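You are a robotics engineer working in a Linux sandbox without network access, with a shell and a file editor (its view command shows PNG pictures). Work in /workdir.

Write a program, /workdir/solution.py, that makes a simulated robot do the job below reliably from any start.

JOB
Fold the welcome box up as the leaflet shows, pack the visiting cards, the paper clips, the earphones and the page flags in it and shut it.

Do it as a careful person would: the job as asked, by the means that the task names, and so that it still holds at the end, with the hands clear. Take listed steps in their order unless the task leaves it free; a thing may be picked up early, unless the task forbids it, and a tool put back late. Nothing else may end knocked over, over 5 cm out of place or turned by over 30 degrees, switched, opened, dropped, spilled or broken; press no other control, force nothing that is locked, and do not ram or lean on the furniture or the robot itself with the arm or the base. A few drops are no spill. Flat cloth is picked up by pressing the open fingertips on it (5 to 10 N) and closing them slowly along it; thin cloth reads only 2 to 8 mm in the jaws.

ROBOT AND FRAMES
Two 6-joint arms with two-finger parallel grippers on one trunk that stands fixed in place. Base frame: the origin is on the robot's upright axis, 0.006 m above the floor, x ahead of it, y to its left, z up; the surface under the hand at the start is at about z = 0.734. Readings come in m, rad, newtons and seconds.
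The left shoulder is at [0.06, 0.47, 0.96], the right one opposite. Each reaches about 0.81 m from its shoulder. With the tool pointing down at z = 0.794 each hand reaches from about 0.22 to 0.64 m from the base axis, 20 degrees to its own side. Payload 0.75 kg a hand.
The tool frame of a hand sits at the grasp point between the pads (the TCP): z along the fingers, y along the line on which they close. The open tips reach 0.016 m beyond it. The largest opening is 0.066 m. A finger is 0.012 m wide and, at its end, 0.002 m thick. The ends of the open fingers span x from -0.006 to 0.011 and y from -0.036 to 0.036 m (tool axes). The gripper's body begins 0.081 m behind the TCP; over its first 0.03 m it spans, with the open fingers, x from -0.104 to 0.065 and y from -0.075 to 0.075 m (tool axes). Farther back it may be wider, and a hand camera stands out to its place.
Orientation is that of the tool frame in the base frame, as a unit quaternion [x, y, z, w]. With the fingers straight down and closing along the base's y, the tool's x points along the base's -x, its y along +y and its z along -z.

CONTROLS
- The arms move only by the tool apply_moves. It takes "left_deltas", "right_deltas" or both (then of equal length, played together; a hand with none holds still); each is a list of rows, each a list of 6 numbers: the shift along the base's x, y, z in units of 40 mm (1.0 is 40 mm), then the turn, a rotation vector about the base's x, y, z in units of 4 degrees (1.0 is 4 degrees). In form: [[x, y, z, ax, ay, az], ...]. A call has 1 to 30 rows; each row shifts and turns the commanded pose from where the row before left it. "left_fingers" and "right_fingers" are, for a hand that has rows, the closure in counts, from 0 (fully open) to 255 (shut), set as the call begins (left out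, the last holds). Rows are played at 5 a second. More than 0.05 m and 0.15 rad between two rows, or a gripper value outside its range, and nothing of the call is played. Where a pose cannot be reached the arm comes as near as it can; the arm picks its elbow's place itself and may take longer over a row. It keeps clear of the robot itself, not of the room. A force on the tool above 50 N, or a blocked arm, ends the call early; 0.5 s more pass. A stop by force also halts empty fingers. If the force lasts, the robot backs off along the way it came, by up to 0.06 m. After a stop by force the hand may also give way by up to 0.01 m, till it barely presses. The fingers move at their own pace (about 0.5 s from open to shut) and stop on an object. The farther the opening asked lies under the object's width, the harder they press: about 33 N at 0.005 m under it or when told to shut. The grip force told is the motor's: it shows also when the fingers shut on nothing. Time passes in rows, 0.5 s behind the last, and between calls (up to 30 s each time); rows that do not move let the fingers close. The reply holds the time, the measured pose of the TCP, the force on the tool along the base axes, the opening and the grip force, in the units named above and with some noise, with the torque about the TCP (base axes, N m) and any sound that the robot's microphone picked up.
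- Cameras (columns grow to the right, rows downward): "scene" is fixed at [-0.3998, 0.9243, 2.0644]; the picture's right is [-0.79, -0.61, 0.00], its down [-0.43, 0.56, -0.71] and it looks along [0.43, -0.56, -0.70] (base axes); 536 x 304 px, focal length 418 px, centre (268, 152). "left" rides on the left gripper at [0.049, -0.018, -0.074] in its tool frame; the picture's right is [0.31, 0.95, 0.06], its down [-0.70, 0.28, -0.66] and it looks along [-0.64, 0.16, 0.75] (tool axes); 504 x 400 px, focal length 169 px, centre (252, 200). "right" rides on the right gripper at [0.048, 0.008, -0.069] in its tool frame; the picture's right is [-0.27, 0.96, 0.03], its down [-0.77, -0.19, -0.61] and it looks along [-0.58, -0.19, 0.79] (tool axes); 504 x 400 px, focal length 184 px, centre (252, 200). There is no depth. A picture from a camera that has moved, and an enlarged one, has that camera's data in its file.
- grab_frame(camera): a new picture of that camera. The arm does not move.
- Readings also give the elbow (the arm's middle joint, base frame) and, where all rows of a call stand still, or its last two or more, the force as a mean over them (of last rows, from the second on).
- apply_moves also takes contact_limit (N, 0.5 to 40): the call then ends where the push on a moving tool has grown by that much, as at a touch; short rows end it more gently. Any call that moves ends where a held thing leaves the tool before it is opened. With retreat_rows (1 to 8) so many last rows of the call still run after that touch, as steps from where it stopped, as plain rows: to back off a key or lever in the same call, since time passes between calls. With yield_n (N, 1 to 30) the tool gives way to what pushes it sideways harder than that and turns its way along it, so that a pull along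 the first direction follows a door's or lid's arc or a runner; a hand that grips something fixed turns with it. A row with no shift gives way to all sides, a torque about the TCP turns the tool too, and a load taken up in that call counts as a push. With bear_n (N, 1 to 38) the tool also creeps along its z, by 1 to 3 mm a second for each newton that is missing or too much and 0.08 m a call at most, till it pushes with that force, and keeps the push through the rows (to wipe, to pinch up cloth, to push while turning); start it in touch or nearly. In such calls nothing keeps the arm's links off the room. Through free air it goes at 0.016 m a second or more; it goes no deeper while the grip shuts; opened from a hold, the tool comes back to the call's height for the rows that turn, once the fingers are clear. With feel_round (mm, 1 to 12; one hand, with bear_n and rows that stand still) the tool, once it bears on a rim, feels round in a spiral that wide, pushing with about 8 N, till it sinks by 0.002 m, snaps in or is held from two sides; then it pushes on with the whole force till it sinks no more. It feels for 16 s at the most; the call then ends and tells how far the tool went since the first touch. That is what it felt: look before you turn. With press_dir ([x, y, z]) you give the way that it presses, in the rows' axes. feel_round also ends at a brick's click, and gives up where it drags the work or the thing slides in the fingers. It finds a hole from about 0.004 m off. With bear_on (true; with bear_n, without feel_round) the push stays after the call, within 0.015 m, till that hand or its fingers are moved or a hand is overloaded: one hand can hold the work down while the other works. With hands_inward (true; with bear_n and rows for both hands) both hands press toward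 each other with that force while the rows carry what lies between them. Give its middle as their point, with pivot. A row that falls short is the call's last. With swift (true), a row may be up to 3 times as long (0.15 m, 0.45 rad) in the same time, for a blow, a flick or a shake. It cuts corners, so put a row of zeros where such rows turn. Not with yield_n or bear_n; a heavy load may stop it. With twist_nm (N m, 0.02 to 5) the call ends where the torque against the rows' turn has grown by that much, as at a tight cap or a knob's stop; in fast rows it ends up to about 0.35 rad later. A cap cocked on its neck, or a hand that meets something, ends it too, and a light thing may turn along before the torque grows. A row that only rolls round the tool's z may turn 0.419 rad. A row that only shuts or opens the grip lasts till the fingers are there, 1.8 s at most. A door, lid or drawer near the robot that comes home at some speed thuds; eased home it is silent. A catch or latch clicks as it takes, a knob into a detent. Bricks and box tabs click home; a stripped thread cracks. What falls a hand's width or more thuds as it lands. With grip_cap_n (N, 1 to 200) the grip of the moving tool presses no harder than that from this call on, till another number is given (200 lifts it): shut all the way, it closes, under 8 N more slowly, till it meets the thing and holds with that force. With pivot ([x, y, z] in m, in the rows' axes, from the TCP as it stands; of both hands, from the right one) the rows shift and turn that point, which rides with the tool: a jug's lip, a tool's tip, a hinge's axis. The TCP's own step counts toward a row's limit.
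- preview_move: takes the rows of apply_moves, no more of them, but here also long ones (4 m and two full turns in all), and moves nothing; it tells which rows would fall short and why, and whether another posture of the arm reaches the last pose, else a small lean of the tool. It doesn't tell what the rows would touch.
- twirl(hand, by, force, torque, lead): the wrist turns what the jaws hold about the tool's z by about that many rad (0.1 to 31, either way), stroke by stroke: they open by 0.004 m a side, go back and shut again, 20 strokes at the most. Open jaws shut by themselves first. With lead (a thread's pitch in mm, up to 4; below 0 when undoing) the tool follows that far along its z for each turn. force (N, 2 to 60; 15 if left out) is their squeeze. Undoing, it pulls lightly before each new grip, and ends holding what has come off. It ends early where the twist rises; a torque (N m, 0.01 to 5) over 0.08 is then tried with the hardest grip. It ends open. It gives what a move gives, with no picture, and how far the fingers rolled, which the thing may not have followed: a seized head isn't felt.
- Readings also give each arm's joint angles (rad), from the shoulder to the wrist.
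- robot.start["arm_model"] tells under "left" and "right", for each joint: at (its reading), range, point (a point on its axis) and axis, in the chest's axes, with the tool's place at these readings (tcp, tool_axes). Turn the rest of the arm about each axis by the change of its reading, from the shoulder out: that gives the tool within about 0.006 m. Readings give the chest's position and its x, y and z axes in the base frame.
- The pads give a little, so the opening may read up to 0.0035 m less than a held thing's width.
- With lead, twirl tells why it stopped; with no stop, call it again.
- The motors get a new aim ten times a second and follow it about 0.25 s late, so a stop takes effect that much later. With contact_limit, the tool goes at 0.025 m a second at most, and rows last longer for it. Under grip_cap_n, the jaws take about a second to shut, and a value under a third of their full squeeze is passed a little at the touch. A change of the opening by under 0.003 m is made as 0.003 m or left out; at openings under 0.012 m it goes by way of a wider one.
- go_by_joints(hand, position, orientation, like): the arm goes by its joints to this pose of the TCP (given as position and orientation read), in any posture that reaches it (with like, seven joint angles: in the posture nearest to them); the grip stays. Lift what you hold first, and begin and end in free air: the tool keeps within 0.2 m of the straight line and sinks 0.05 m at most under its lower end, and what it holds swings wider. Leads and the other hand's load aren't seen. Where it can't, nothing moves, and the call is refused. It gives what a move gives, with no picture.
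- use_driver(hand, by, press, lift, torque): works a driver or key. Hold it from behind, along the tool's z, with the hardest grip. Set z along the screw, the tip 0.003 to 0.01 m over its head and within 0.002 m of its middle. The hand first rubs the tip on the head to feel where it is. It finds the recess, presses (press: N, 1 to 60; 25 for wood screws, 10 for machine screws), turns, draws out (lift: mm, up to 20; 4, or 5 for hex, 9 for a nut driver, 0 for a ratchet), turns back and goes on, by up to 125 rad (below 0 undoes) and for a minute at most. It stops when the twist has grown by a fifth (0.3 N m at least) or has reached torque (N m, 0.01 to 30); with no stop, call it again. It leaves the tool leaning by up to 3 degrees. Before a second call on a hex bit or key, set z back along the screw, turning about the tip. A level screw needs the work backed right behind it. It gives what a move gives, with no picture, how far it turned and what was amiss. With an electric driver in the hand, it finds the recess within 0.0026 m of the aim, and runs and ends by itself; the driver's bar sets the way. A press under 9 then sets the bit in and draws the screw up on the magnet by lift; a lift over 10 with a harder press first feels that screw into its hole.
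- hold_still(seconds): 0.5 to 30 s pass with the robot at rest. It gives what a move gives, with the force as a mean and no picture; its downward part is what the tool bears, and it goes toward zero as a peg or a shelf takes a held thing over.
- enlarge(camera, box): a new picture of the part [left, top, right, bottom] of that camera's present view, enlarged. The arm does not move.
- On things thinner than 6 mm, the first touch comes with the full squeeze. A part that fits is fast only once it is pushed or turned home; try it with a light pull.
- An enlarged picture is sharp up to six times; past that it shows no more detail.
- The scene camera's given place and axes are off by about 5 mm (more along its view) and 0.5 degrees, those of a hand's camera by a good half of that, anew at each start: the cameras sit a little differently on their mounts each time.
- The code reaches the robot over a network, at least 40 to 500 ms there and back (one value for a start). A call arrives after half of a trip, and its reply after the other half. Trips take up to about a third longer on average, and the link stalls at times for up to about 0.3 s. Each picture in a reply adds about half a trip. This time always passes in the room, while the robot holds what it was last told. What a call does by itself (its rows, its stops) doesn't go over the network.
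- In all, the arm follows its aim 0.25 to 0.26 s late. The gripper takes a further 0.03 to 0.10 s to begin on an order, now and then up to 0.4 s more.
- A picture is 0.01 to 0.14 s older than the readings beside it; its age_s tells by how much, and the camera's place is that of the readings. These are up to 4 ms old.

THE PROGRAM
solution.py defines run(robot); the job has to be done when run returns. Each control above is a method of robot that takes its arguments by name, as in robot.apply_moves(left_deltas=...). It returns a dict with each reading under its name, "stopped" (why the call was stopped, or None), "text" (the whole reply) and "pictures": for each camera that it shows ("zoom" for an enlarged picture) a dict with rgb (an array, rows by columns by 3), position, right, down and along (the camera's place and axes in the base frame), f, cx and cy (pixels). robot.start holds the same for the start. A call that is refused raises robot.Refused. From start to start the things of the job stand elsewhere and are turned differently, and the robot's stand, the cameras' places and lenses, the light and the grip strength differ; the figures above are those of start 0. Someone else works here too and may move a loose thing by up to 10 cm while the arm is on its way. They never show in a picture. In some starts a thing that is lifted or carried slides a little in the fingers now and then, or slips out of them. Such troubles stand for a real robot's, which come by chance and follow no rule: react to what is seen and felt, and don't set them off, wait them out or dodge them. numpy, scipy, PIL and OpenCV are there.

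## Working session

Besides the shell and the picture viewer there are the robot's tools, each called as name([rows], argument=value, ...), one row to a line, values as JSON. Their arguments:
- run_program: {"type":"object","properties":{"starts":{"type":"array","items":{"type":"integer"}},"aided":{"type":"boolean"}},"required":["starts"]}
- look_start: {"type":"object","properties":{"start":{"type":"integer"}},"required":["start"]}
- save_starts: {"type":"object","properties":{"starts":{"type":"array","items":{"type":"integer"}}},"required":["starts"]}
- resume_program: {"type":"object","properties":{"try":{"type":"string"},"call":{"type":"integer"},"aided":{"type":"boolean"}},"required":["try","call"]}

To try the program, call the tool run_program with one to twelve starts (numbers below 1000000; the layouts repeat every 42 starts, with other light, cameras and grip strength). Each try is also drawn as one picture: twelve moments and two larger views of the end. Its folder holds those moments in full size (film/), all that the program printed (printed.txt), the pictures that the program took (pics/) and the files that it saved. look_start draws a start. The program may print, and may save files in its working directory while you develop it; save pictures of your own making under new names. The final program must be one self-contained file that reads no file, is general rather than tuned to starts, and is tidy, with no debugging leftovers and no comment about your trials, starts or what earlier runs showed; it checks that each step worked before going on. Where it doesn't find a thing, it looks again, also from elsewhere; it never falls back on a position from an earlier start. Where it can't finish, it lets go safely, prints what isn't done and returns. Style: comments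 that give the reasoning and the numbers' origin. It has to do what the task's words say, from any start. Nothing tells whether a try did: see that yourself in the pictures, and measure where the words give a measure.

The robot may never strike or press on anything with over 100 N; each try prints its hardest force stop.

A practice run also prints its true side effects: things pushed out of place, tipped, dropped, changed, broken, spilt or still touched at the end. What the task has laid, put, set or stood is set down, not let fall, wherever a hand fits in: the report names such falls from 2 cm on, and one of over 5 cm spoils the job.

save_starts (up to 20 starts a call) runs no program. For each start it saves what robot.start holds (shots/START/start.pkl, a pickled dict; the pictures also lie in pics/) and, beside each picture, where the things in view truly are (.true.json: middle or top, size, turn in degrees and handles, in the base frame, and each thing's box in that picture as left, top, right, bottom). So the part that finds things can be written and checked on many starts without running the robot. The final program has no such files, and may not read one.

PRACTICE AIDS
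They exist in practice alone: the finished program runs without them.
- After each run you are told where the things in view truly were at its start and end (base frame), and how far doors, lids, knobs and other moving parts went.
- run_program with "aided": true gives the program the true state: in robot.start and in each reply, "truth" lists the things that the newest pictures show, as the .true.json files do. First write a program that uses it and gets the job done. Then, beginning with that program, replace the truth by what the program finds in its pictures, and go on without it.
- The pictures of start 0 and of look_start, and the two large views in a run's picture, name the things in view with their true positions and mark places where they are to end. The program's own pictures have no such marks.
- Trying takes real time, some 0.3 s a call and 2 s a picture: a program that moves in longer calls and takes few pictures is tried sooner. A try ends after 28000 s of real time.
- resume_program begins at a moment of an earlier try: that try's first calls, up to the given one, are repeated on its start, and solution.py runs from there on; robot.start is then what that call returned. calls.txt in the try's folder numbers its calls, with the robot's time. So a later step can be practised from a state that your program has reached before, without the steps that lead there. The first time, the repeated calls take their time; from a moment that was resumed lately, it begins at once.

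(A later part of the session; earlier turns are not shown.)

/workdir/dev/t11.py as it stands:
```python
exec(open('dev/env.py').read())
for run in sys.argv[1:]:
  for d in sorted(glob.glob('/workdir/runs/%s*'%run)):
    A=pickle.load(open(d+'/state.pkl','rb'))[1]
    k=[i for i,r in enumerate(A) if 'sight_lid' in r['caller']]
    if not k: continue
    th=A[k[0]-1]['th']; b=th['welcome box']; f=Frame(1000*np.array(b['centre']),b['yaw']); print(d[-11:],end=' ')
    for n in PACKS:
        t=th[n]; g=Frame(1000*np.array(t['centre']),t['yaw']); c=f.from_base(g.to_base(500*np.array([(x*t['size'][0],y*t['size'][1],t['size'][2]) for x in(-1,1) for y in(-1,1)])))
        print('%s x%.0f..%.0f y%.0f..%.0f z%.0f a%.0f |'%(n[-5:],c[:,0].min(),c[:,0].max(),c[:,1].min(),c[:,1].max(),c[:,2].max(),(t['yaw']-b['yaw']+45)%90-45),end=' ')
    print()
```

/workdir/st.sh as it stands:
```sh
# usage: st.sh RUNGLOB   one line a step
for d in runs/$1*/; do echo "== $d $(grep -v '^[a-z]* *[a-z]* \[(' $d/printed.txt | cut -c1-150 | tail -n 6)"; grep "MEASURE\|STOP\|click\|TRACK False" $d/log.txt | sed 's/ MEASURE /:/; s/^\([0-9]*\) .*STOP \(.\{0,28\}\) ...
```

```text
truly, at the start (base frame, m): welcome box middle [0.464, -0.154, 0.736], turned 11.0 degrees; visiting cards middle [0.482, 0.301, 0.744], turned -65.0 degrees; welcome box inside top [0.464, -0.152, 0.738], turned 11.0 degrees; paper clips middle [0.638, -0.398, 0.745], turned -58.0 degrees; earphones middle [0.314, -0.327, 0.746], turned 71.0 degrees; page flags middle [0.605, 0.203, 0.744], turned 134.0 degrees; welcome box left side middle [0.355, -0.175, 0.736], turned to 0.0 degrees (shut 90.0, open 0.0); welcome box left front ear middle [0.376, -0.28, 0.736], turned to -0.0 degrees (shut 90.0, open 0.0); welcome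 box front wall middle [0.485, -0.258, 0.736], turned to -0.0 degrees (shut 90.0, open 0.0); welcome box left back ear middle [0.335, -0.071, 0.736], turned to 0.0 degrees (shut 90.0, open 0.0); welcome box wall top middle [0.49, -0.285, 0.736], turned to -0.0 degrees (shut 90.0, open 0.0); welcome box left lid wing middle [0.325, 0.033, 0.736], turned to 0.0 degrees (shut 90.0, open 0.0); welcome box lid flap middle [0.406, 0.144, 0.736], turned to 0.0 degrees (shut 90.0, open 0.0); welcome box inner wall middle [0.496, -0.312, 0.736], turned to 0.0 degrees (shut 90.0, open 0.0); welcome box lid middle [0.424, 0.05, 0.736], turned to 0.0 degrees (shut 90.0, open 0.0); welcome box back wall middle [0.444, -0.049, 0.736], turned to -0.0 degrees (shut 90.0, open 0.0)
truly, at the end (base frame, m): welcome box middle [0.409, -0.007, 0.736], turned 0.0 degrees; visiting cards middle [0.383, 0.035, 0.747], turned 0.0 degrees; welcome box inside top [0.409, -0.005, 0.738], turned 0.0 degrees; paper clips middle [0.442, -0.033, 0.748], turned 0.0 degrees; page flags middle [0.451, 0.031, 0.747], turned 90.0 degrees; fuse block middle [0.435, 0.411, 0.745], turned -154.0 degrees; fuse module middle [0.519, 0.451, 0.753], turned -83.0 degrees; end block middle [0.419, 0.599, 0.749], turned -140.0 degrees; mains module middle [0.581, 0.521, 0.753], turned -106.0 degrees; welcome box wall top middle [0.408, -0.085, 0.786], turned to 90.4 degrees (shut 90.0, open 0.0); mains module middle [0.679, 0.467, 0.753], turned -160.0 degrees; welcome box front wall middle [0.408, -0.089, 0.761], turned to 89.4 degrees (shut 90.0, open 0.0); welcome box inner wall middle [0.408, -0.081, 0.761], turned to 88.8 degrees (shut 90.0, open 0.0); welcome box lid flap middle [0.408, -0.077, 0.766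], turned to 87.4 degrees (shut 90.0, open 0.0); welcome box back wall middle [0.409, 0.076, 0.761], turned to 87.4 degrees (shut 90.0, open 0.0); welcome box left back ear middle [0.35, 0.072, 0.761], turned to 89.4 degrees (shut 90.0, open 0.0)
truly, parts that move: welcome box left side turns from 90 (shut) to 0 (open) degrees: 0 at the start, 0 to 134.5 on the way, 90.4 at the end; welcome box left front ear turns from 90 (shut) to 0 (open) degrees: -0 at the start, -21.6 to 144.9 on the way, 89.6 at the end; welcome box front wall turns from 90 (shut) to 0 (open) degrees: -0 at the start, -0 to 94.3 on the way, 89.4 at the end; welcome box left back ear turns from 90 (shut) to 0 (open) degrees: 0 at the start, -0.7 to 147.4 on the way, 89.4 at the end; welcome box wall top turns from 90 (shut) to 0 (open) degrees: -0 at the start, -0 to 97.9 on the way, 90.4 at the end; welcome box left lid wing turns from 90 (shut) to 0 (open) degrees: 0 at the start, 0 to 154.9 on the way, 92.7 at the end; welcome box lid flap turns from 90 (shut) to 0 (open) degrees: 0 at the start, 0 to 121.2 on the way, 87.4 at the end; welcome box inner wall turns from 90 (shut) to 0 (open) degrees: 0 at the start, 0 to 110.8 on the way, 88.8 at the end
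The box is folded, packed and shut.

start 61: the program ran to its end; ended at 1964 s after 890 calls; force stops 0; side effects: none; picture: runs/083_start61/film.png
truly, at the start (base frame, m): welcome box middle [0.408, -0.098, 0.745], turned 0.0 degrees; visiting cards middle [0.356, 0.389, 0.753], turned 127.0 degrees; welcome box inside top [0.408, -0.096, 0.746], turned 0.0 degrees; paper clips middle [0.615, 0.197, 0.753], turned 124.0 degrees; earphones middle [0.484, -0.493, 0.754], turned 171.0 degrees; page flags middle [0.516, -0.289, 0.753], turned 170.0 degrees; welcome box left lid wing middle [0.308, 0.113, 0.745], turned to 0.0 degrees (shut 90.0, open 0.0); welcome box left back ear middle [0.298, 0.008, 0.745], turned to 0.0 degrees (shut 90.0, open 0.0); welcome box left front ear middle [0.297, -0.205, 0.745], turned to -0.0 degrees (shut 90.0, open 0.0); welcome box left side middle [0.297, -0.097, 0.745], turned to 0.0 degrees (shut 90.0, open 0.0); welcome box lid middle [0.409, 0.109, 0.745], turned to 0.0 degrees (shut 90.0, open 0.0); welcome box front wall middle [0.408, -0.204, 0.745], turned to -0.0 degrees (shut 90.0, open 0.0); welcome box back wall middle [0.409, 0.008, 0.745], turned to -0.0 degrees (shut 90.0, open 0.0); welcome box wall top middle [0.408, -0.232, 0.745], turned to -0.0 degrees (shut 90.0, open 0.0); welcome box inner wall middle [0.407, -0.259, 0.745], turned to 0.0 degrees (shut 90.0, open 0.0); welcome box lid flap middle [0.409, 0.206, 0.745], turned to 0.0 degrees (shut 90.0, open 0.0)
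truly, at the end (base frame, m): welcome box middle [0.409, -0.012, 0.745], turned 1.0 degrees; visiting cards middle [0.429, 0.028, 0.756], turned 1.0 degrees; welcome box inside top [0.409, -0.01, 0.746], turned 1.0 degrees; paper clips middle [0.375, -0.04, 0.756], turned -180.0 degrees; earphones middle [0.444, -0.037, 0.757], turned 1.0 degrees; page flags middle [0.356, 0.027, 0.756], turned -89.0 degrees; fuse module middle [0.448, 0.519, 0.761], turned -59.0 degrees; fuse carrier middle [0.351, 0.537, 0.764], turned -133.0 degrees; fuse block middle [0.351, 0.537, 0.753], turned -133.0 degrees; mains module middle [0.544, 0.503, 0.761], turned -132.0 degrees; end block middle [0.408, 0.637, 0.758], turned -79.0 degrees; welcome box wall top middle [0.411, -0.09, 0.794], turned to 89.5 degrees (shut 90.0, open 0.0); welcome box front wall middle [0.411, -0.094, 0.769], turned to 89.4 degrees (shut 90.0, open 0.0); welcome box inner wall middle [0.411, -0.087, 0.77], turned to 89.7 degrees (shut 90.0, open 0.0); welcome box lid flap middle [0.411, -0.082, 0.775], turned to 87.4 degrees (shut 90.0, open 0.0); welcome box back wall middle [0.407, 0.071, 0.769], turned to 87.4 degrees (shut 90.0, open 0.0)
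truly, parts that move: welcome box left lid wing turns from 90 (shut) to 0 (open) degrees: 0 at the start, 0 to 154.2 on the way, 92.2 at the end; welcome box left back ear turns from 90 (shut) to 0 (open) degrees: 0 at the start, 0 to 147.3 on the way, 89.5 at the end; welcome box left front ear turns from 90 (shut) to 0 (open) degrees: -0 at the start, -16.6 to 145.3 on the way, 89.6 at the end; welcome box left side turns from 90 (shut) to 0 (open) degrees: 0 at the start, 0 to 132.5 on the way, 89.4 at the end; welcome box lid turns from 90 (shut) to 0 (open) degrees: 0 at the start, -0.9 to 92.5 on the way, 92.1 at the end; welcome box front wall turns from 90 (shut) to 0 (open) degrees: -0 at the start, -0 to 94.8 on the way, 89.4 at the end; welcome box back wall turns from 90 (shut) to 0 (open) degrees: -0 at the start, -1.3 to 90.6 on the way, 87.4 at the end; welcome box wall top turns from 90 (shut) to 0 (open) degrees: -0 at the start, -0 to 98.2 on the way, 89.5 at the end
The box is folded, packed and shut.

start 89: the program ran to its end; ended at 2229 s after 956 calls; force stops 0; side effects: none; picture: runs/083_start89/film.png
truly, at the start (base frame, m): welcome box middle [0.331, -0.079, 0.738], turned 9.0 degrees; visiting cards middle [0.397, 0.296, 0.746], turned -75.0 degrees; welcome box inside top [0.331, -0.078, 0.739], turned 9.0 degrees; paper clips middle [0.385, 0.443, 0.746], turned 97.0 degrees; earphones middle [0.391, -0.354, 0.748], turned -80.0 degrees; page flags middle [0.495, -0.264, 0.746], turned 5.0 degrees; welcome box front wall middle [0.348, -0.184, 0.738], turned to -0.0 degrees (shut 90.0, open 0.0); welcome box wall top middle [0.352, -0.212, 0.738], turned to -0.0 degrees (shut 90.0, open 0.0); welcome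 box inner wall middle [0.357, -0.239, 0.738], turned to 0.0 degrees (shut 90.0, open 0.0); welcome box right front ear middle [0.458, -0.168, 0.738], turned to -0.0 degrees (shut 90.0, open 0.0); welcome box left front ear middle [0.238, -0.203, 0.738], turned to -0.0 degrees (shut 90.0, open 0.0); welcome box right side middle [0.441, -0.062, 0.738], turned to 0.0 degrees (shut 90.0, open 0.0); welcome box left side middle [0.221, -0.097, 0.738], turned to -0.0 degrees (shut 90.0, open 0.0); welcome box lid middle [0.298, 0.125, 0.738], turned to 0.0 degrees (shut 90.0, open 0.0); welcome box left lid wing middle [0.198, 0.113, 0.738], turned to 0.0 degrees (shut 90.0, open 0.0); welcome box back wall middle [0.314, 0.026, 0.738], turned to -0.0 degrees (shut 90.0, open 0.0)
truly, at the end (base frame, m): welcome box middle [0.401, -0.005, 0.738], turned 1.0 degrees; visiting cards middle [0.421, 0.033, 0.749], turned -179.0 degrees; welcome box inside top [0.401, -0.003, 0.739], turned 1.0 degrees; paper clips middle [0.363, -0.038, 0.749], turned 1.0 degrees; earphones middle [0.431, -0.03, 0.751], turned 1.0 degrees; page flags middle [0.353, 0.036, 0.749], turned -89.0 degrees; mains module middle [0.504, 0.476, 0.754], turned -74.0 degrees; fuse carrier middle [0.223, 0.512, 0.757], turned -49.0 degrees; fuse module middle [0.329, 0.583, 0.754], turned -46.0 degrees; fuse block middle [0.223, 0.512, 0.746], turned -49.0 degrees; mains module middle [0.393, 0.645, 0.754], turned -105.0 degrees; welcome box wall top middle [0.402, -0.084, 0.787], turned to 82.9 degrees (shut 90.0, open 0.0); welcome box front wall middle [0.402, -0.087, 0.763], turned to 89.5 degrees (shut 90.0, open 0.0); welcome box back wall middle [0.4, 0.078, 0.763], turned to 87.3 degrees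 (shut 90.0, open 0.0); welcome box inner wall middle [0.402, -0.08, 0.764], turned to 96.2 degrees (shut 90.0, open 0.0); welcome box left back ear middle [0.341, 0.073, 0.763], turned to 89.4 degrees (shut 90.0, open 0.0)
truly, parts that move: welcome box front wall turns from 90 (shut) to 0 (open) degrees: -0 at the start, -0 to 94.2 on the way, 89.5 at the end; welcome box wall top turns from 90 (shut) to 0 (open) degrees: -0 at the start, -0.7 to 90.5 on the way, 82.9 at the end; welcome box inner wall turns from 90 (shut) to 0 (open) degrees: 0 at the start, -0.6 to 134.3 on the way, 96.2 at the end; welcome box right front ear turns from 90 (shut) to 0 (open) degrees: -0 at the start, -21.4 to 145.4 on the way, 89.6 at the end; welcome box left front ear turns from 90 (shut) to 0 (open) degrees: -0 at the start, -11.4 to 142.9 on the way, 89.6 at the end; welcome box right side turns from 90 (shut) to 0 (open) degrees: 0 at the start, 0 to 133 on the way, 89.3 at the end; welcome box left side turns from 90 (shut) to 0 (open) degrees: -0 at the start, -0 to 132.6 on the way, 89.3 at the end; welcome box lid turns from 90 (shut) to 0 (open) degrees: 0 at the start, -1.1 to 91 on the way, 90.7 at the end
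The box is folded, packed and shut.
```

```bash
cd /workdir && sh st.sh 083 && python3 dev/t11.py 083
```

```text
== runs/083_start42/ The box is folded, packed and shut.
231:LS=9/12 257:RS=29/29 283:LS=78/79 300:RS=78/80 311:LS=74/74 311:LB=86/87 325:RS=72/74 325:RB=88/87 349:LS=74/74 349:LF=86/87 361:RS=76/75 361:RF=86/88 375:WT=12/13 392:FW=56/54 397:LB=84/87 397:RB=86/87 427:STOP(stopped in row 3 (right hand) 461:click click 482:LB=86/87 482:RB=86/87 494:RB=88/89 505:LB=86/89 536:BW=39/90 LID=4/0 582:RW=33/33 608:LW=6/8 622:LW=34/32 648:RW=92/94 662:LW=88/92 679:FL=22/17 694:FL=68/72 735:BW=36/90 LID=4/0 749:BW=34/42 LID=7/0 964:BW=89/90 LID=92/91 
== runs/083_start44/ The box is folded, packed and shut.
147:RS=11/13 171:LS=25/25 193:RS=76/77 207:LS=78/79 218:RS=72/72 218:RB=84/86 230:LS=72/74 230:LB=86/87 251:RS=72/73 251:RF=86/85 263:LS=74/74 263:LF=88/87 277:WT=14/13 294:FW=54/54 299:RB=84/86 299:LB=86/87 348:click click 371:RB=82/86 371:LB=84/87 381:LB=86/88 391:RB=86/88 422:BW=40/90 LID=2/-0 467:LW=27/27 494:RW=11/13 518:LW=90/92 531:RW=86/90 545:FL=14/11 559:FL=68/72 596:BW=34/90 LID=9/0 609:BW=41/41 LID=-0/0 819:BW=85/87 LID=93/92 
== runs/083_start48/ The box is folded, packed and shut.
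143:LS=11/12 169:RS=40/39 196:LS=76/77 213:RS=78/78 227:LS=72/73 227:LB=86/87 239:RS=74/73 239:RB=86/87 262:LS=74/74 262:LF=84/85 274:RS=74/74 274:RF=86/87 288:WT=15/12 305:FW=54/54 310:LB=84/87 310:RB=86/87 344:STOP(stopped in row 3 (right hand) 349:STOP(stopped in row 3 (right hand) 371:click click 392:LB=84/86 392:RB=86/87 403:RB=86/88 415:LB=84/87 447:BW=40/90 LID=1/-0 494:RW=24/26 524:LW=6/15 540:LW=42/39 565:RW=90/91 580:LW=88/91 594:FL=13/12 607:FL=64/73 649:BW=38/91 LID=4/0 663:BW=39/41 LID=2/0 870:BW=85/90 LID=95/92 
== runs/083_start51/ The box is folded, packed and shut.
185:LS=13/15 214:RS=24/23 241:LS=76/77 257:RS=78/77 268:LS=72/73 268:LB=86/86 280:RS=70/72 280:RB=88/87 302:LS=74/74 302:LF=84/85 313:RS=72/73 313:RF=84/86 327:WT=10/10 343:FW=56/54 348:LB=84/86 348:RB=88/87 376:STOP(stopped in row 2 (right hand) 380:STOP(stopped in row 1 (right hand) 413:click click 434:LB=80/82 434:RB=86/87 447:RB=88/89 458:LB=84/87 491:BW=37/39 LID=2/-0 538:RW=27/27 563:LW=13/15 588:RW=90/90 603:LW=86/91 616:FL=19/15 628:FL=68/72 666:BW=39/42 LID=3/0 680:BW=38/41 LID=2/0 894:BW=86/89 LID=92/93 
== runs/083_start52/ The box is folded, packed and shut.
186:LS=12/14 210:RS=29/29 233:LS=80/79 251:RS=78/79 264:LS=76/74 264:LB=84/86 277:RS=72/74 277:RB=86/87 301:LS=76/74 301:LF=84/85 312:RS=74/74 312:RF=86/87 326:WT=14/14 342:FW=56/54 347:LB=84/86 347:RB=86/87 374:STOP(stopped in row 3 (right hand) 378:STOP(stopped in row 2 (right hand) 380:STOP(stopped in row 2 (right hand) 402:click click 425:LB=84/86 425:RB=86/87 435:RB=86/89 446:LB=84/87 479:BW=41/90 LID=-1/-0 524:RW=33/34 548:LW=15/14 573:RW=92/93 588:LW=86/91 603:FL=21/16 616:FL=66/70 653:BW=41/90 LID=-1/0 666:BW=39/40 LID=-2/0 875:BW=89/90 LID=95/92 
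== runs/083_start54/ The box is folded, packed and shut.
187:LS=12/12 212:RS=32/31 238:LS=78/79 253:RS=78/79 264:LS=74/74 264:LB=84/86 275:RS=74/74 275:RB=86/87 297:LS=76/74 297:LF=84/86 308:RS=74/75 308:RF=86/87 322:WT=14/13 338:FW=56/54 343:LB=84/86 343:RB=86/87 373:STOP(stopped in row 1 (right hand) 406:click click 426:LB=82/86 426:RB=86/87 437:RB=90/90 449:LB=86/88 479:BW=40/90 LID=2/0 524:RW=33/33 552:LW=8/11 567:LW=41/39 593:RW=96/96 605:LW=86/91 619:FL=19/14 631:FL=64/70 668:BW=39/90 LID=3/0 681:BW=38/40 LID=1/0 898:BW=89/89 LID=97/76 
== runs/083_start55/ The box is folded, packed and shut.
106:LS=12/11 135:RS=26/25 161:LS=74/75 174:RS=78/77 188:LS=70/72 188:LB=84/85 199:RS=72/73 199:RB=88/87 220:LS=70/72 220:LF=84/85 231:RS=74/73 231:RF=86/87 246:WT=11/12 262:FW=55/55 267:LB=82/85 267:RB=86/87 294:STOP(stopped in row 3 (right hand) 296:STOP(stopped in row 2 (right hand) 322:click click 345:LB=82/85 345:RB=84/87 357:RB=88/89 368:LB=86/88 397:BW=38/88 LID=2/-0 440:RW=31/32 465:LW=7/15 479:LW=44/42 505:RW=90/91 520:LW=92/92 534:FL=18/14 549:FL=70/71 586:BW=37/90 LID=4/0 599:BW=37/41 LID=2/0 813:BW=85/90 LID=92/92 
== runs/083_start57/ The box is folded, packed and shut.
170:LS=10/10 198:RS=27/27 225:LS=72/74 240:RS=76/76 252:LS=70/70 252:LB=86/86 264:RS=70/72 264:RB=86/86 286:LS=72/70 286:LF=86/86 297:RS=72/72 297:RF=84/85 311:WT=11/12 332:FW=52/49 337:LB=86/86 337:RB=86/86 376:STOP(stopped in row 3 (right hand) 382:STOP(stopped in row 3 (right hand) 403:click click 423:LB=84/86 423:RB=84/86 435:RB=86/87 447:LB=86/88 480:BW=40/90 LID=1/-0 525:RW=28/30 551:LW=9/12 567:LW=41/38 593:RW=90/92 606:LW=88/91 622:FL=12/15 634:FL=66/74 675:BW=39/90 LID=1/0 688:BW=39/41 LID=-0/0 904:BW=86/87 LID=94/91 
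== runs/083_start59/ The box is folded, packed and shut.
191:LS=6/7 206:LS=37/36 231:RS=16/17 256:LS=80/78 270:RS=74/78 281:LS=74/74 281:LB=88/87 293:RS=72/74 293:RB=88/87 314:LS=72/74 314:LF=84/86 326:RS=74/73 326:RF=86/87 342:WT=7/6 356:WT=19/8 375:FW=44/54 380:LB=86/87 380:RB=88/87 409:STOP(stopped in row 3 (right hand) 433:click click 458:LB=84/87 458:RB=86/87 469:RB=86/89 479:LB=86/88 511:BW=39/90 LID=2/-0 554:RW=7/8 570:RW=40/40 595:LW=-1/4 609:LW=36/34 633:RW=92/93 646:LW=92/91 661:FL=18/15 673:FL=68/72 712:BW=37/90 LID=4/0 725:BW=37/41 LID=4/0 930:BW=84/90 LID=93/92 
== runs/083_start60/ The box is folded, packed and shut.
148:LS=13/13 173:RS=29/28 197:LS=78/80 212:RS=78/79 223:LS=74/76 223:LB=86/86 235:RS=74/74 235:RB=88/87 258:LS=76/75 258:LF=86/86 271:RS=74/74 271:RF=86/88 287:WT=15/14 305:FW=53/54 310:LB=86/86 310:RB=86/87 337:STOP(stopped in row 3 (right hand) 368:click click 391:LB=84/86 391:RB=86/87 403:RB=88/89 413:LB=86/88 445:BW=39/87 LID=0/-0 491:RW=30/32 516:LW=6/11 530:LW=41/38 552:RW=92/94 564:LW=86/93 578:FL=12/13 590:FL=62/72 630:BW=38/90 LID=4/0 644:BW=37/41 LID=3/0 872:BW=85/90 LID=99/92 
== runs/083_start61/ The box is folded, packed and shut.
183:LS=13/15 207:RS=26/26 229:LS=80/79 243:RS=76/78 254:LS=76/74 254:LB=84/86 266:RS=72/73 266:RB=88/87 289:LS=76/74 289:LF=86/87 303:RS=72/72 303:RF=86/87 318:WT=16/14 337:FW=52/54 342:LB=86/86 342:RB=88/87 372:STOP(stopped in row 2 (right hand) 379:STOP(stopped in row 4 (right hand) 403:click click 425:LB=84/86 425:RB=84/87 437:RB=86/89 447:LB=86/88 479:BW=40/90 LID=3/2 527:RW=31/31 553:LW=15/15 577:RW=92/94 590:LW=92/92 604:FL=19/13 619:FL=70/72 657:BW=39/91 LID=4/2 670:BW=38/41 LID=3/2 880:BW=86/87 LID=91/92 
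== runs/083_start89/ The box is folded, packed and shut.
207:LS=3/6 222:LS=37/36 247:RS=18/17 272:LS=78/79 289:RS=78/79 302:LS=74/74 302:LB=86/87 313:RS=72/75 313:RB=88/86 334:LS=76/74 334:LF=84/85 348:RS=72/74 348:RF=86/87 363:WT=3/-1 379:WT=4/-0 392:WT=17/0 409:FW=50/54 414:LB=86/87 414:RB=86/86 466:click click 486:LB=86/87 486:RB=86/86 496:RB=88/88 506:LB=86/88 538:BW=40/89 LID=3/-0 584:RW=10/12 611:LW=0/6 626:LW=39/37 649:RW=94/95 661:LW=84/92 677:FL=12/8 689:FL=70/72 730:BW=39/90 LID=2/0 743:BW=40/41 LID=-2/0 946:BW=86/87 LID=92/91 
083_start42 cards x-22..72 y8..66 z22 a0 | flags x-67..-25 y16..66 z20 a0 | hones x-5..69 y-54..-1 z22 a0 | clips x-68..-6 y-52..-8 z21 a0 | 
083_start44 cards x-66..22 y12..67 z22 a-1 | flags x22..67 y12..66 z18 a0 | hones x-68..-1 y-49..-0 z22 a-1 | clips x4..63 y-51..-11 z20 a0 | 
083_start48 cards x-72..27 y5..68 z22 a2 | flags x30..74 y12..66 z20 a0 | hones x-68..-3 y-52..-5 z22 a0 | clips x-2..62 y-49..-6 z22 a0 | 
083_start51 cards x-20..68 y-52..2 z22 a-1 | flags x-64..-20 y-51..3 z20 a0 | hones x-65..1 y22..68 z24 a0 | clips x3..65 y26..68 z22 a0 | 
083_start52 cards x-26..74 y4..66 z20 a-1 | flags x-72..-26 y9..65 z18 a0 | hones x-69..5 y-52..1 z22 a0 | clips x10..70 y-49..-7 z21 a2 | 
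083_start54 cards x-28..74 y4..66 z22 a-1 | flags x-77..-33 y13..65 z20 a-1 | hones x-66..6 y-54..-2 z24 a0 | clips x6..64 y-52..-12 z20 a0 | 
083_start55 cards x-73..27 y8..70 z20 a-1 | flags x30..72 y14..66 z20 a0 | hones x-67..5 y-53..-1 z23 a-1 | clips x4..64 y-52..-12 z21 a0 | 
083_start57 cards x-17..68 y-48..4 z22 a0 | flags x-65..-17 y-54..5 z18 a0 | hones x-1..73 y14..67 z23 a-1 | clips x-70..-3 y23..68 z21 a0 | 
083_start59 cards x-73..23 y-50..8 z21 a0 | flags x26..70 y-52..4 z18 a0 | hones x-5..63 y18..66 z24 a0 | clips x-64..-6 y27..66 z21 a0 | 
083_start60 cards x-69..18 y14..67 z20 a0 | flags x18..66 y9..67 z20 a0 | hones x-64..1 y-52..-6 z24 a0 | clips x1..66 y-48..-4 z22 a1 | 
083_start61 cards x-29..70 y9..69 z21 a0 | flags x-74..-28 y11..67 z20 a0 | hones x-1..70 y-51..-0 z22 a0 | clips x-66..-1 y-51..-6 z20 a-1 | 
083_start89 cards x-26..66 y8..66 z20 a0 | flags x-70..-26 y14..68 z20 a0 | hones x-7..67 y-52..2 z24 a1 | clips x-68..-10 y-52..-14 z21 a0 | 
```

```bash
cd /workdir && wc -l src/*.py && grep -n "def \|^class " src/d_fold.py && tail -60 runs/083_start54/log.txt | cut -c1-260
```

```text
   473 src/a_motion.py
   367 src/b_vision.py
   134 src/c_eyes.py
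   737 src/d_fold.py
   257 src/e_pack.py
     4 src/f_main.py
  1972 total
21:def low_corner(axes, across=0.0):
26:def outer_tip(axes, leaf):
31:def sweep(arm, leaf, axes, tip, stations, step=5.0):
41:def bearing(angle):
46:class Job:
52:    def __init__(self, rig):
59:    def end(self, arm):
63:    def inspect(self, arm, *creases, y=120):
83:    def hold(self, arm, y, lean, opening=WIDE, flipped=False, x=0.0, newtons=32):
100:    def keep_holding(self, arm):
104:    def let_go(self, arm, away=100):
109:    def pry(self, arm, leaf, axes, least=9, push=15, lift=4, y=120):
142:    def fold(self, arm, leaf, axes, over, y=120):
163:    def look(self):
171:    def make_room(self):
177:    def drag(self, within=8):
184:        def there():
216:    def fold_sides(self):
235:    def fold_ear(self, arm, side, over):
243:        def axes(angle):
247:        def station(angle, radius, height, across=15):
261:    def hold_for_ears(self, arm):
271:    def fold_ears(self):
284:    def push_wall_upright(self, y, push):
296:    def raise_front_wall(self):
316:    def pin_ears(self):
332:    def roll_inner_wall(self):
347:    def pinch_walls(self):
351:        def tilt(angle, y, **options):
371:    def tabs_are_in(self):
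375:    def bear_on_wall(self, newtons):
379:        def seated():
394:    def press_tabs(self):
413:    def roll_and_press(self):
439:    def lock_front_wall(self):
448:    def grip_wall(self, y):
461:    def release_wall(self, opening=36):
467:    def tuck_ears(self):
473:            def station(angle, height=28):
487:    def lift_lid(self):
491:        def rocked(tilt):
501:    def get_behind_lid(self):
509:    def raise_back_wall(self, gripped=False):
537:    def fold_back_wall(self):
541:    def lay_lid(self):
556:    def fold_lid_panels(self):
568:        def unfolded():
585:    def stand_lid_up(self):
595:    def pack(self):
608:    def tip_lid(self, *angles):
616:    def brace(self):
625:    def sight_lid(self, flap):
634:    def tuck_flap(self, angle):
656:    def shut(self):
660:        def is_shut():
690:    def stand_clear(self):
707:    def attempt(self, step):
720:    def do(self):
851 shut.brace R -1,-135,103.5 e-1,0,4 F-6,-2,3 w65.5  
852 shut.brace R -1,-94,33.4 e-1,1,3 F5,3,-3  
853 brace.settle R 0,-94,32.9 e0,1,3 F4,4,-3  
854 brace.settle R 1,-94,32.4 e1,1,2 F3,2,-3  
855 brace.settle R -1,-94,30.7 e-1,1,1 F5,3,-3  
856 shut.brace R 1,-85,30.4 e1,-1,0 F3,3,-2  
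857 attempt.shut L 1,320,155.0 e1,0,5 F-2,1,-2 w0.0  
858 attempt.shut L -1,250,74.7 e-1,0,5 F4,0,-3  
859 shut.get_behind_lid L 0,205,105.1 e0,0,5 F0,0,5  
860 shut.get_behind_lid L -1,176,104.4 e-1,1,4 F5,-2,-2 BW49 
861 shut.get_behind_lid L 0,137,89.4 e0,2,4 F4,-3,-2 w59.7 BW75 LID4 
862 shut.get_behind_lid L 0,131,74.4 e0,1,4 F1,-1,5 BW80 
863 attempt.shut L 1,127,42.3 e1,2,4 F5,-4,-4 LB89 
864 shut.settle L 2,127,41.5 e2,2,4 F1,-2,-1 BW81 
865 shut.settle L 1,126,39.7 e1,1,2 F3,-2,-2  box2,-2,0 
866 tuck_flap.tip_lid L -7,82,35.7 e-7,-1,-2 f0,-7,-3 F5,-12,-7 w60.3 LF91 LB91 RB91 FW90 BW90 LID31 box1,-1,0 
867 tuck_flap.tip_lid L -6,82,36.2 e-6,-1,-2 f0,-7,-3 F1,-7,4 w60.0 LB92 RB92 BW91 LID43 
868 tuck_flap.tip_lid L -6,82,36.6 e-6,-1,-1 f0,-7,-3 F1,-8,2 w57.4 LID54 
869 tuck_flap.tip_lid L -6,82,37.1 e-6,-1,-1 f0,-7,-3 F0,-7,3 w57.7 LID60 
870 tuck_flap.press L -7,83,34.3 e-1,1,-3 f0,-1,-3 F-4,2,-2 LID63 
871 shut.tuck_flap R -1,-99,30.7 e-1,-1,1 F-5,-3,4 LF90 LB91 RB91 FW89 BW90 
872 tuck_flap.sight_lid R 0,-137,100.1 e0,-2,0 F-4,-2,4 LB90 
873 sight_lid.view grab_frame right
874 shut.tuck_flap R 0,-94,112.2 e0,0,1 F4,3,-2 RB90 
875 tuck_flap.settle R 1,-95,112.0 e1,-2,1 F4,3,-3  
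876 tuck_flap.settle R 2,-94,111.7 e2,-1,1 F3,3,-1  
877 tuck_flap.settle R 1,-93,111.0 e1,0,-0 F1,2,-2  
878 shut.tuck_flap R 4,-62,98.5 e4,-5,-0 F4,6,-3 BW88 LID67 FL94 
879 shut.tuck_flap L -6,86,40.5 e-1,4,3 f0,-1,-3 F10,-15,-11 w53.1 R -2,-72,60.0 e-2,-4,-4 f0,2,-2 F1,4,-4 LB91 RB91 BW91 LID74 FL96 
880 shut.tuck_flap R -2,-93,63.6 e-2,0,-0 F-6,-4,4 LB93 RB94 
881 tuck_flap.sight_lid R -1,-135,99.6 e-1,0,-0 F-5,-2,4 LB94 
882 sight_lid.view grab_frame right
883 attempt.shut R -1,-54,109.9 e-1,-1,-0 F4,3,-2 FL95 box1,-2,0 
884 attempt.shut R -1,-33,93.5 e-1,20,36 F3,-2,-23 RB95 WT91 IW88 
885 shut.insist R 0,-32,93.3 e0,21,35 f0,0,-3 F3,-2,-23  
886 shut.insist R -1,-32,93.0 e-1,21,35 f0,0,-6 F4,-1,-25 WT92 IW87 
887 shut.insist R -1,-32,92.7 e-1,21,35 f0,0,-9 F5,-3,-28 WT93 IW86 
888 shut.insist R -1,-32,92.7 e-1,21,35 f0,0,-10 F5,-3,-30  
889 attempt.shut WT95 IW84 box2,-3,0 
890 attempt.shut L -9,287,101.7 e-3,-25,-5 F-6,3,2 LS90 
891 attempt.shut L -9,311,107.6 e-4,-1,0 F-6,2,1  
892 shut.let_go R -1,-154,168.3 e-1,-1,0 F-5,-3,2 BW89 LID76 FL93 
893 park.visit L -23,399,221.4 e-2,-1,1 F-2,0,3 w66.1  
894 attempt.shut  
895 _in.inspect R -46,-60,169.5 e-1,0,-1 F3,5,1 w65.5  
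896 inspect.view grab_frame right
897 _in.inspect R 30,-61,170.1 e0,-1,0 F7,6,-0 w65.5  
898 inspect.view grab_frame right
898 TRACK True err -2,1,-0.1 at 406,-2,-0 t2073
898 MEASURE BW=89/89 LID=97/76
899 _sc.stand_clear L -24,401,223.5 e-1,0,2 F-3,1,2 w66.1  box2,-1,0 
900 _sc.stand_clear L -24,401,223.5 e-1,0,2 F-2,1,2  
901 _sc.stand_clear L -24,401,223.5 e-1,0,2 F-3,1,2  
902 park.visit L -21,400,222.6 e0,-2,3 F3,1,-1 w66.1  
903 stand_clear.settle L -22,400,220.9 e-1,-1,1 F5,0,2  
904 _sc.stand_clear R 29,-59,170.1 e0,0,-0 F3,2,-1 w65.5  
905 _sc.stand_clear R 29,-59,170.1 e0,0,-0 F3,2,-0  
906 _sc.stand_clear R 29,-59,170.1 e0,0,-0 F3,3,0  
907 park.visit R -22,-399,220.4 e-3,-1,0 F-6,-2,-1 w65.5 LB90 RB90 
908 stand_clear.settle R -22,-399,220.2 e-3,-1,0 F-4,-2,0  
```

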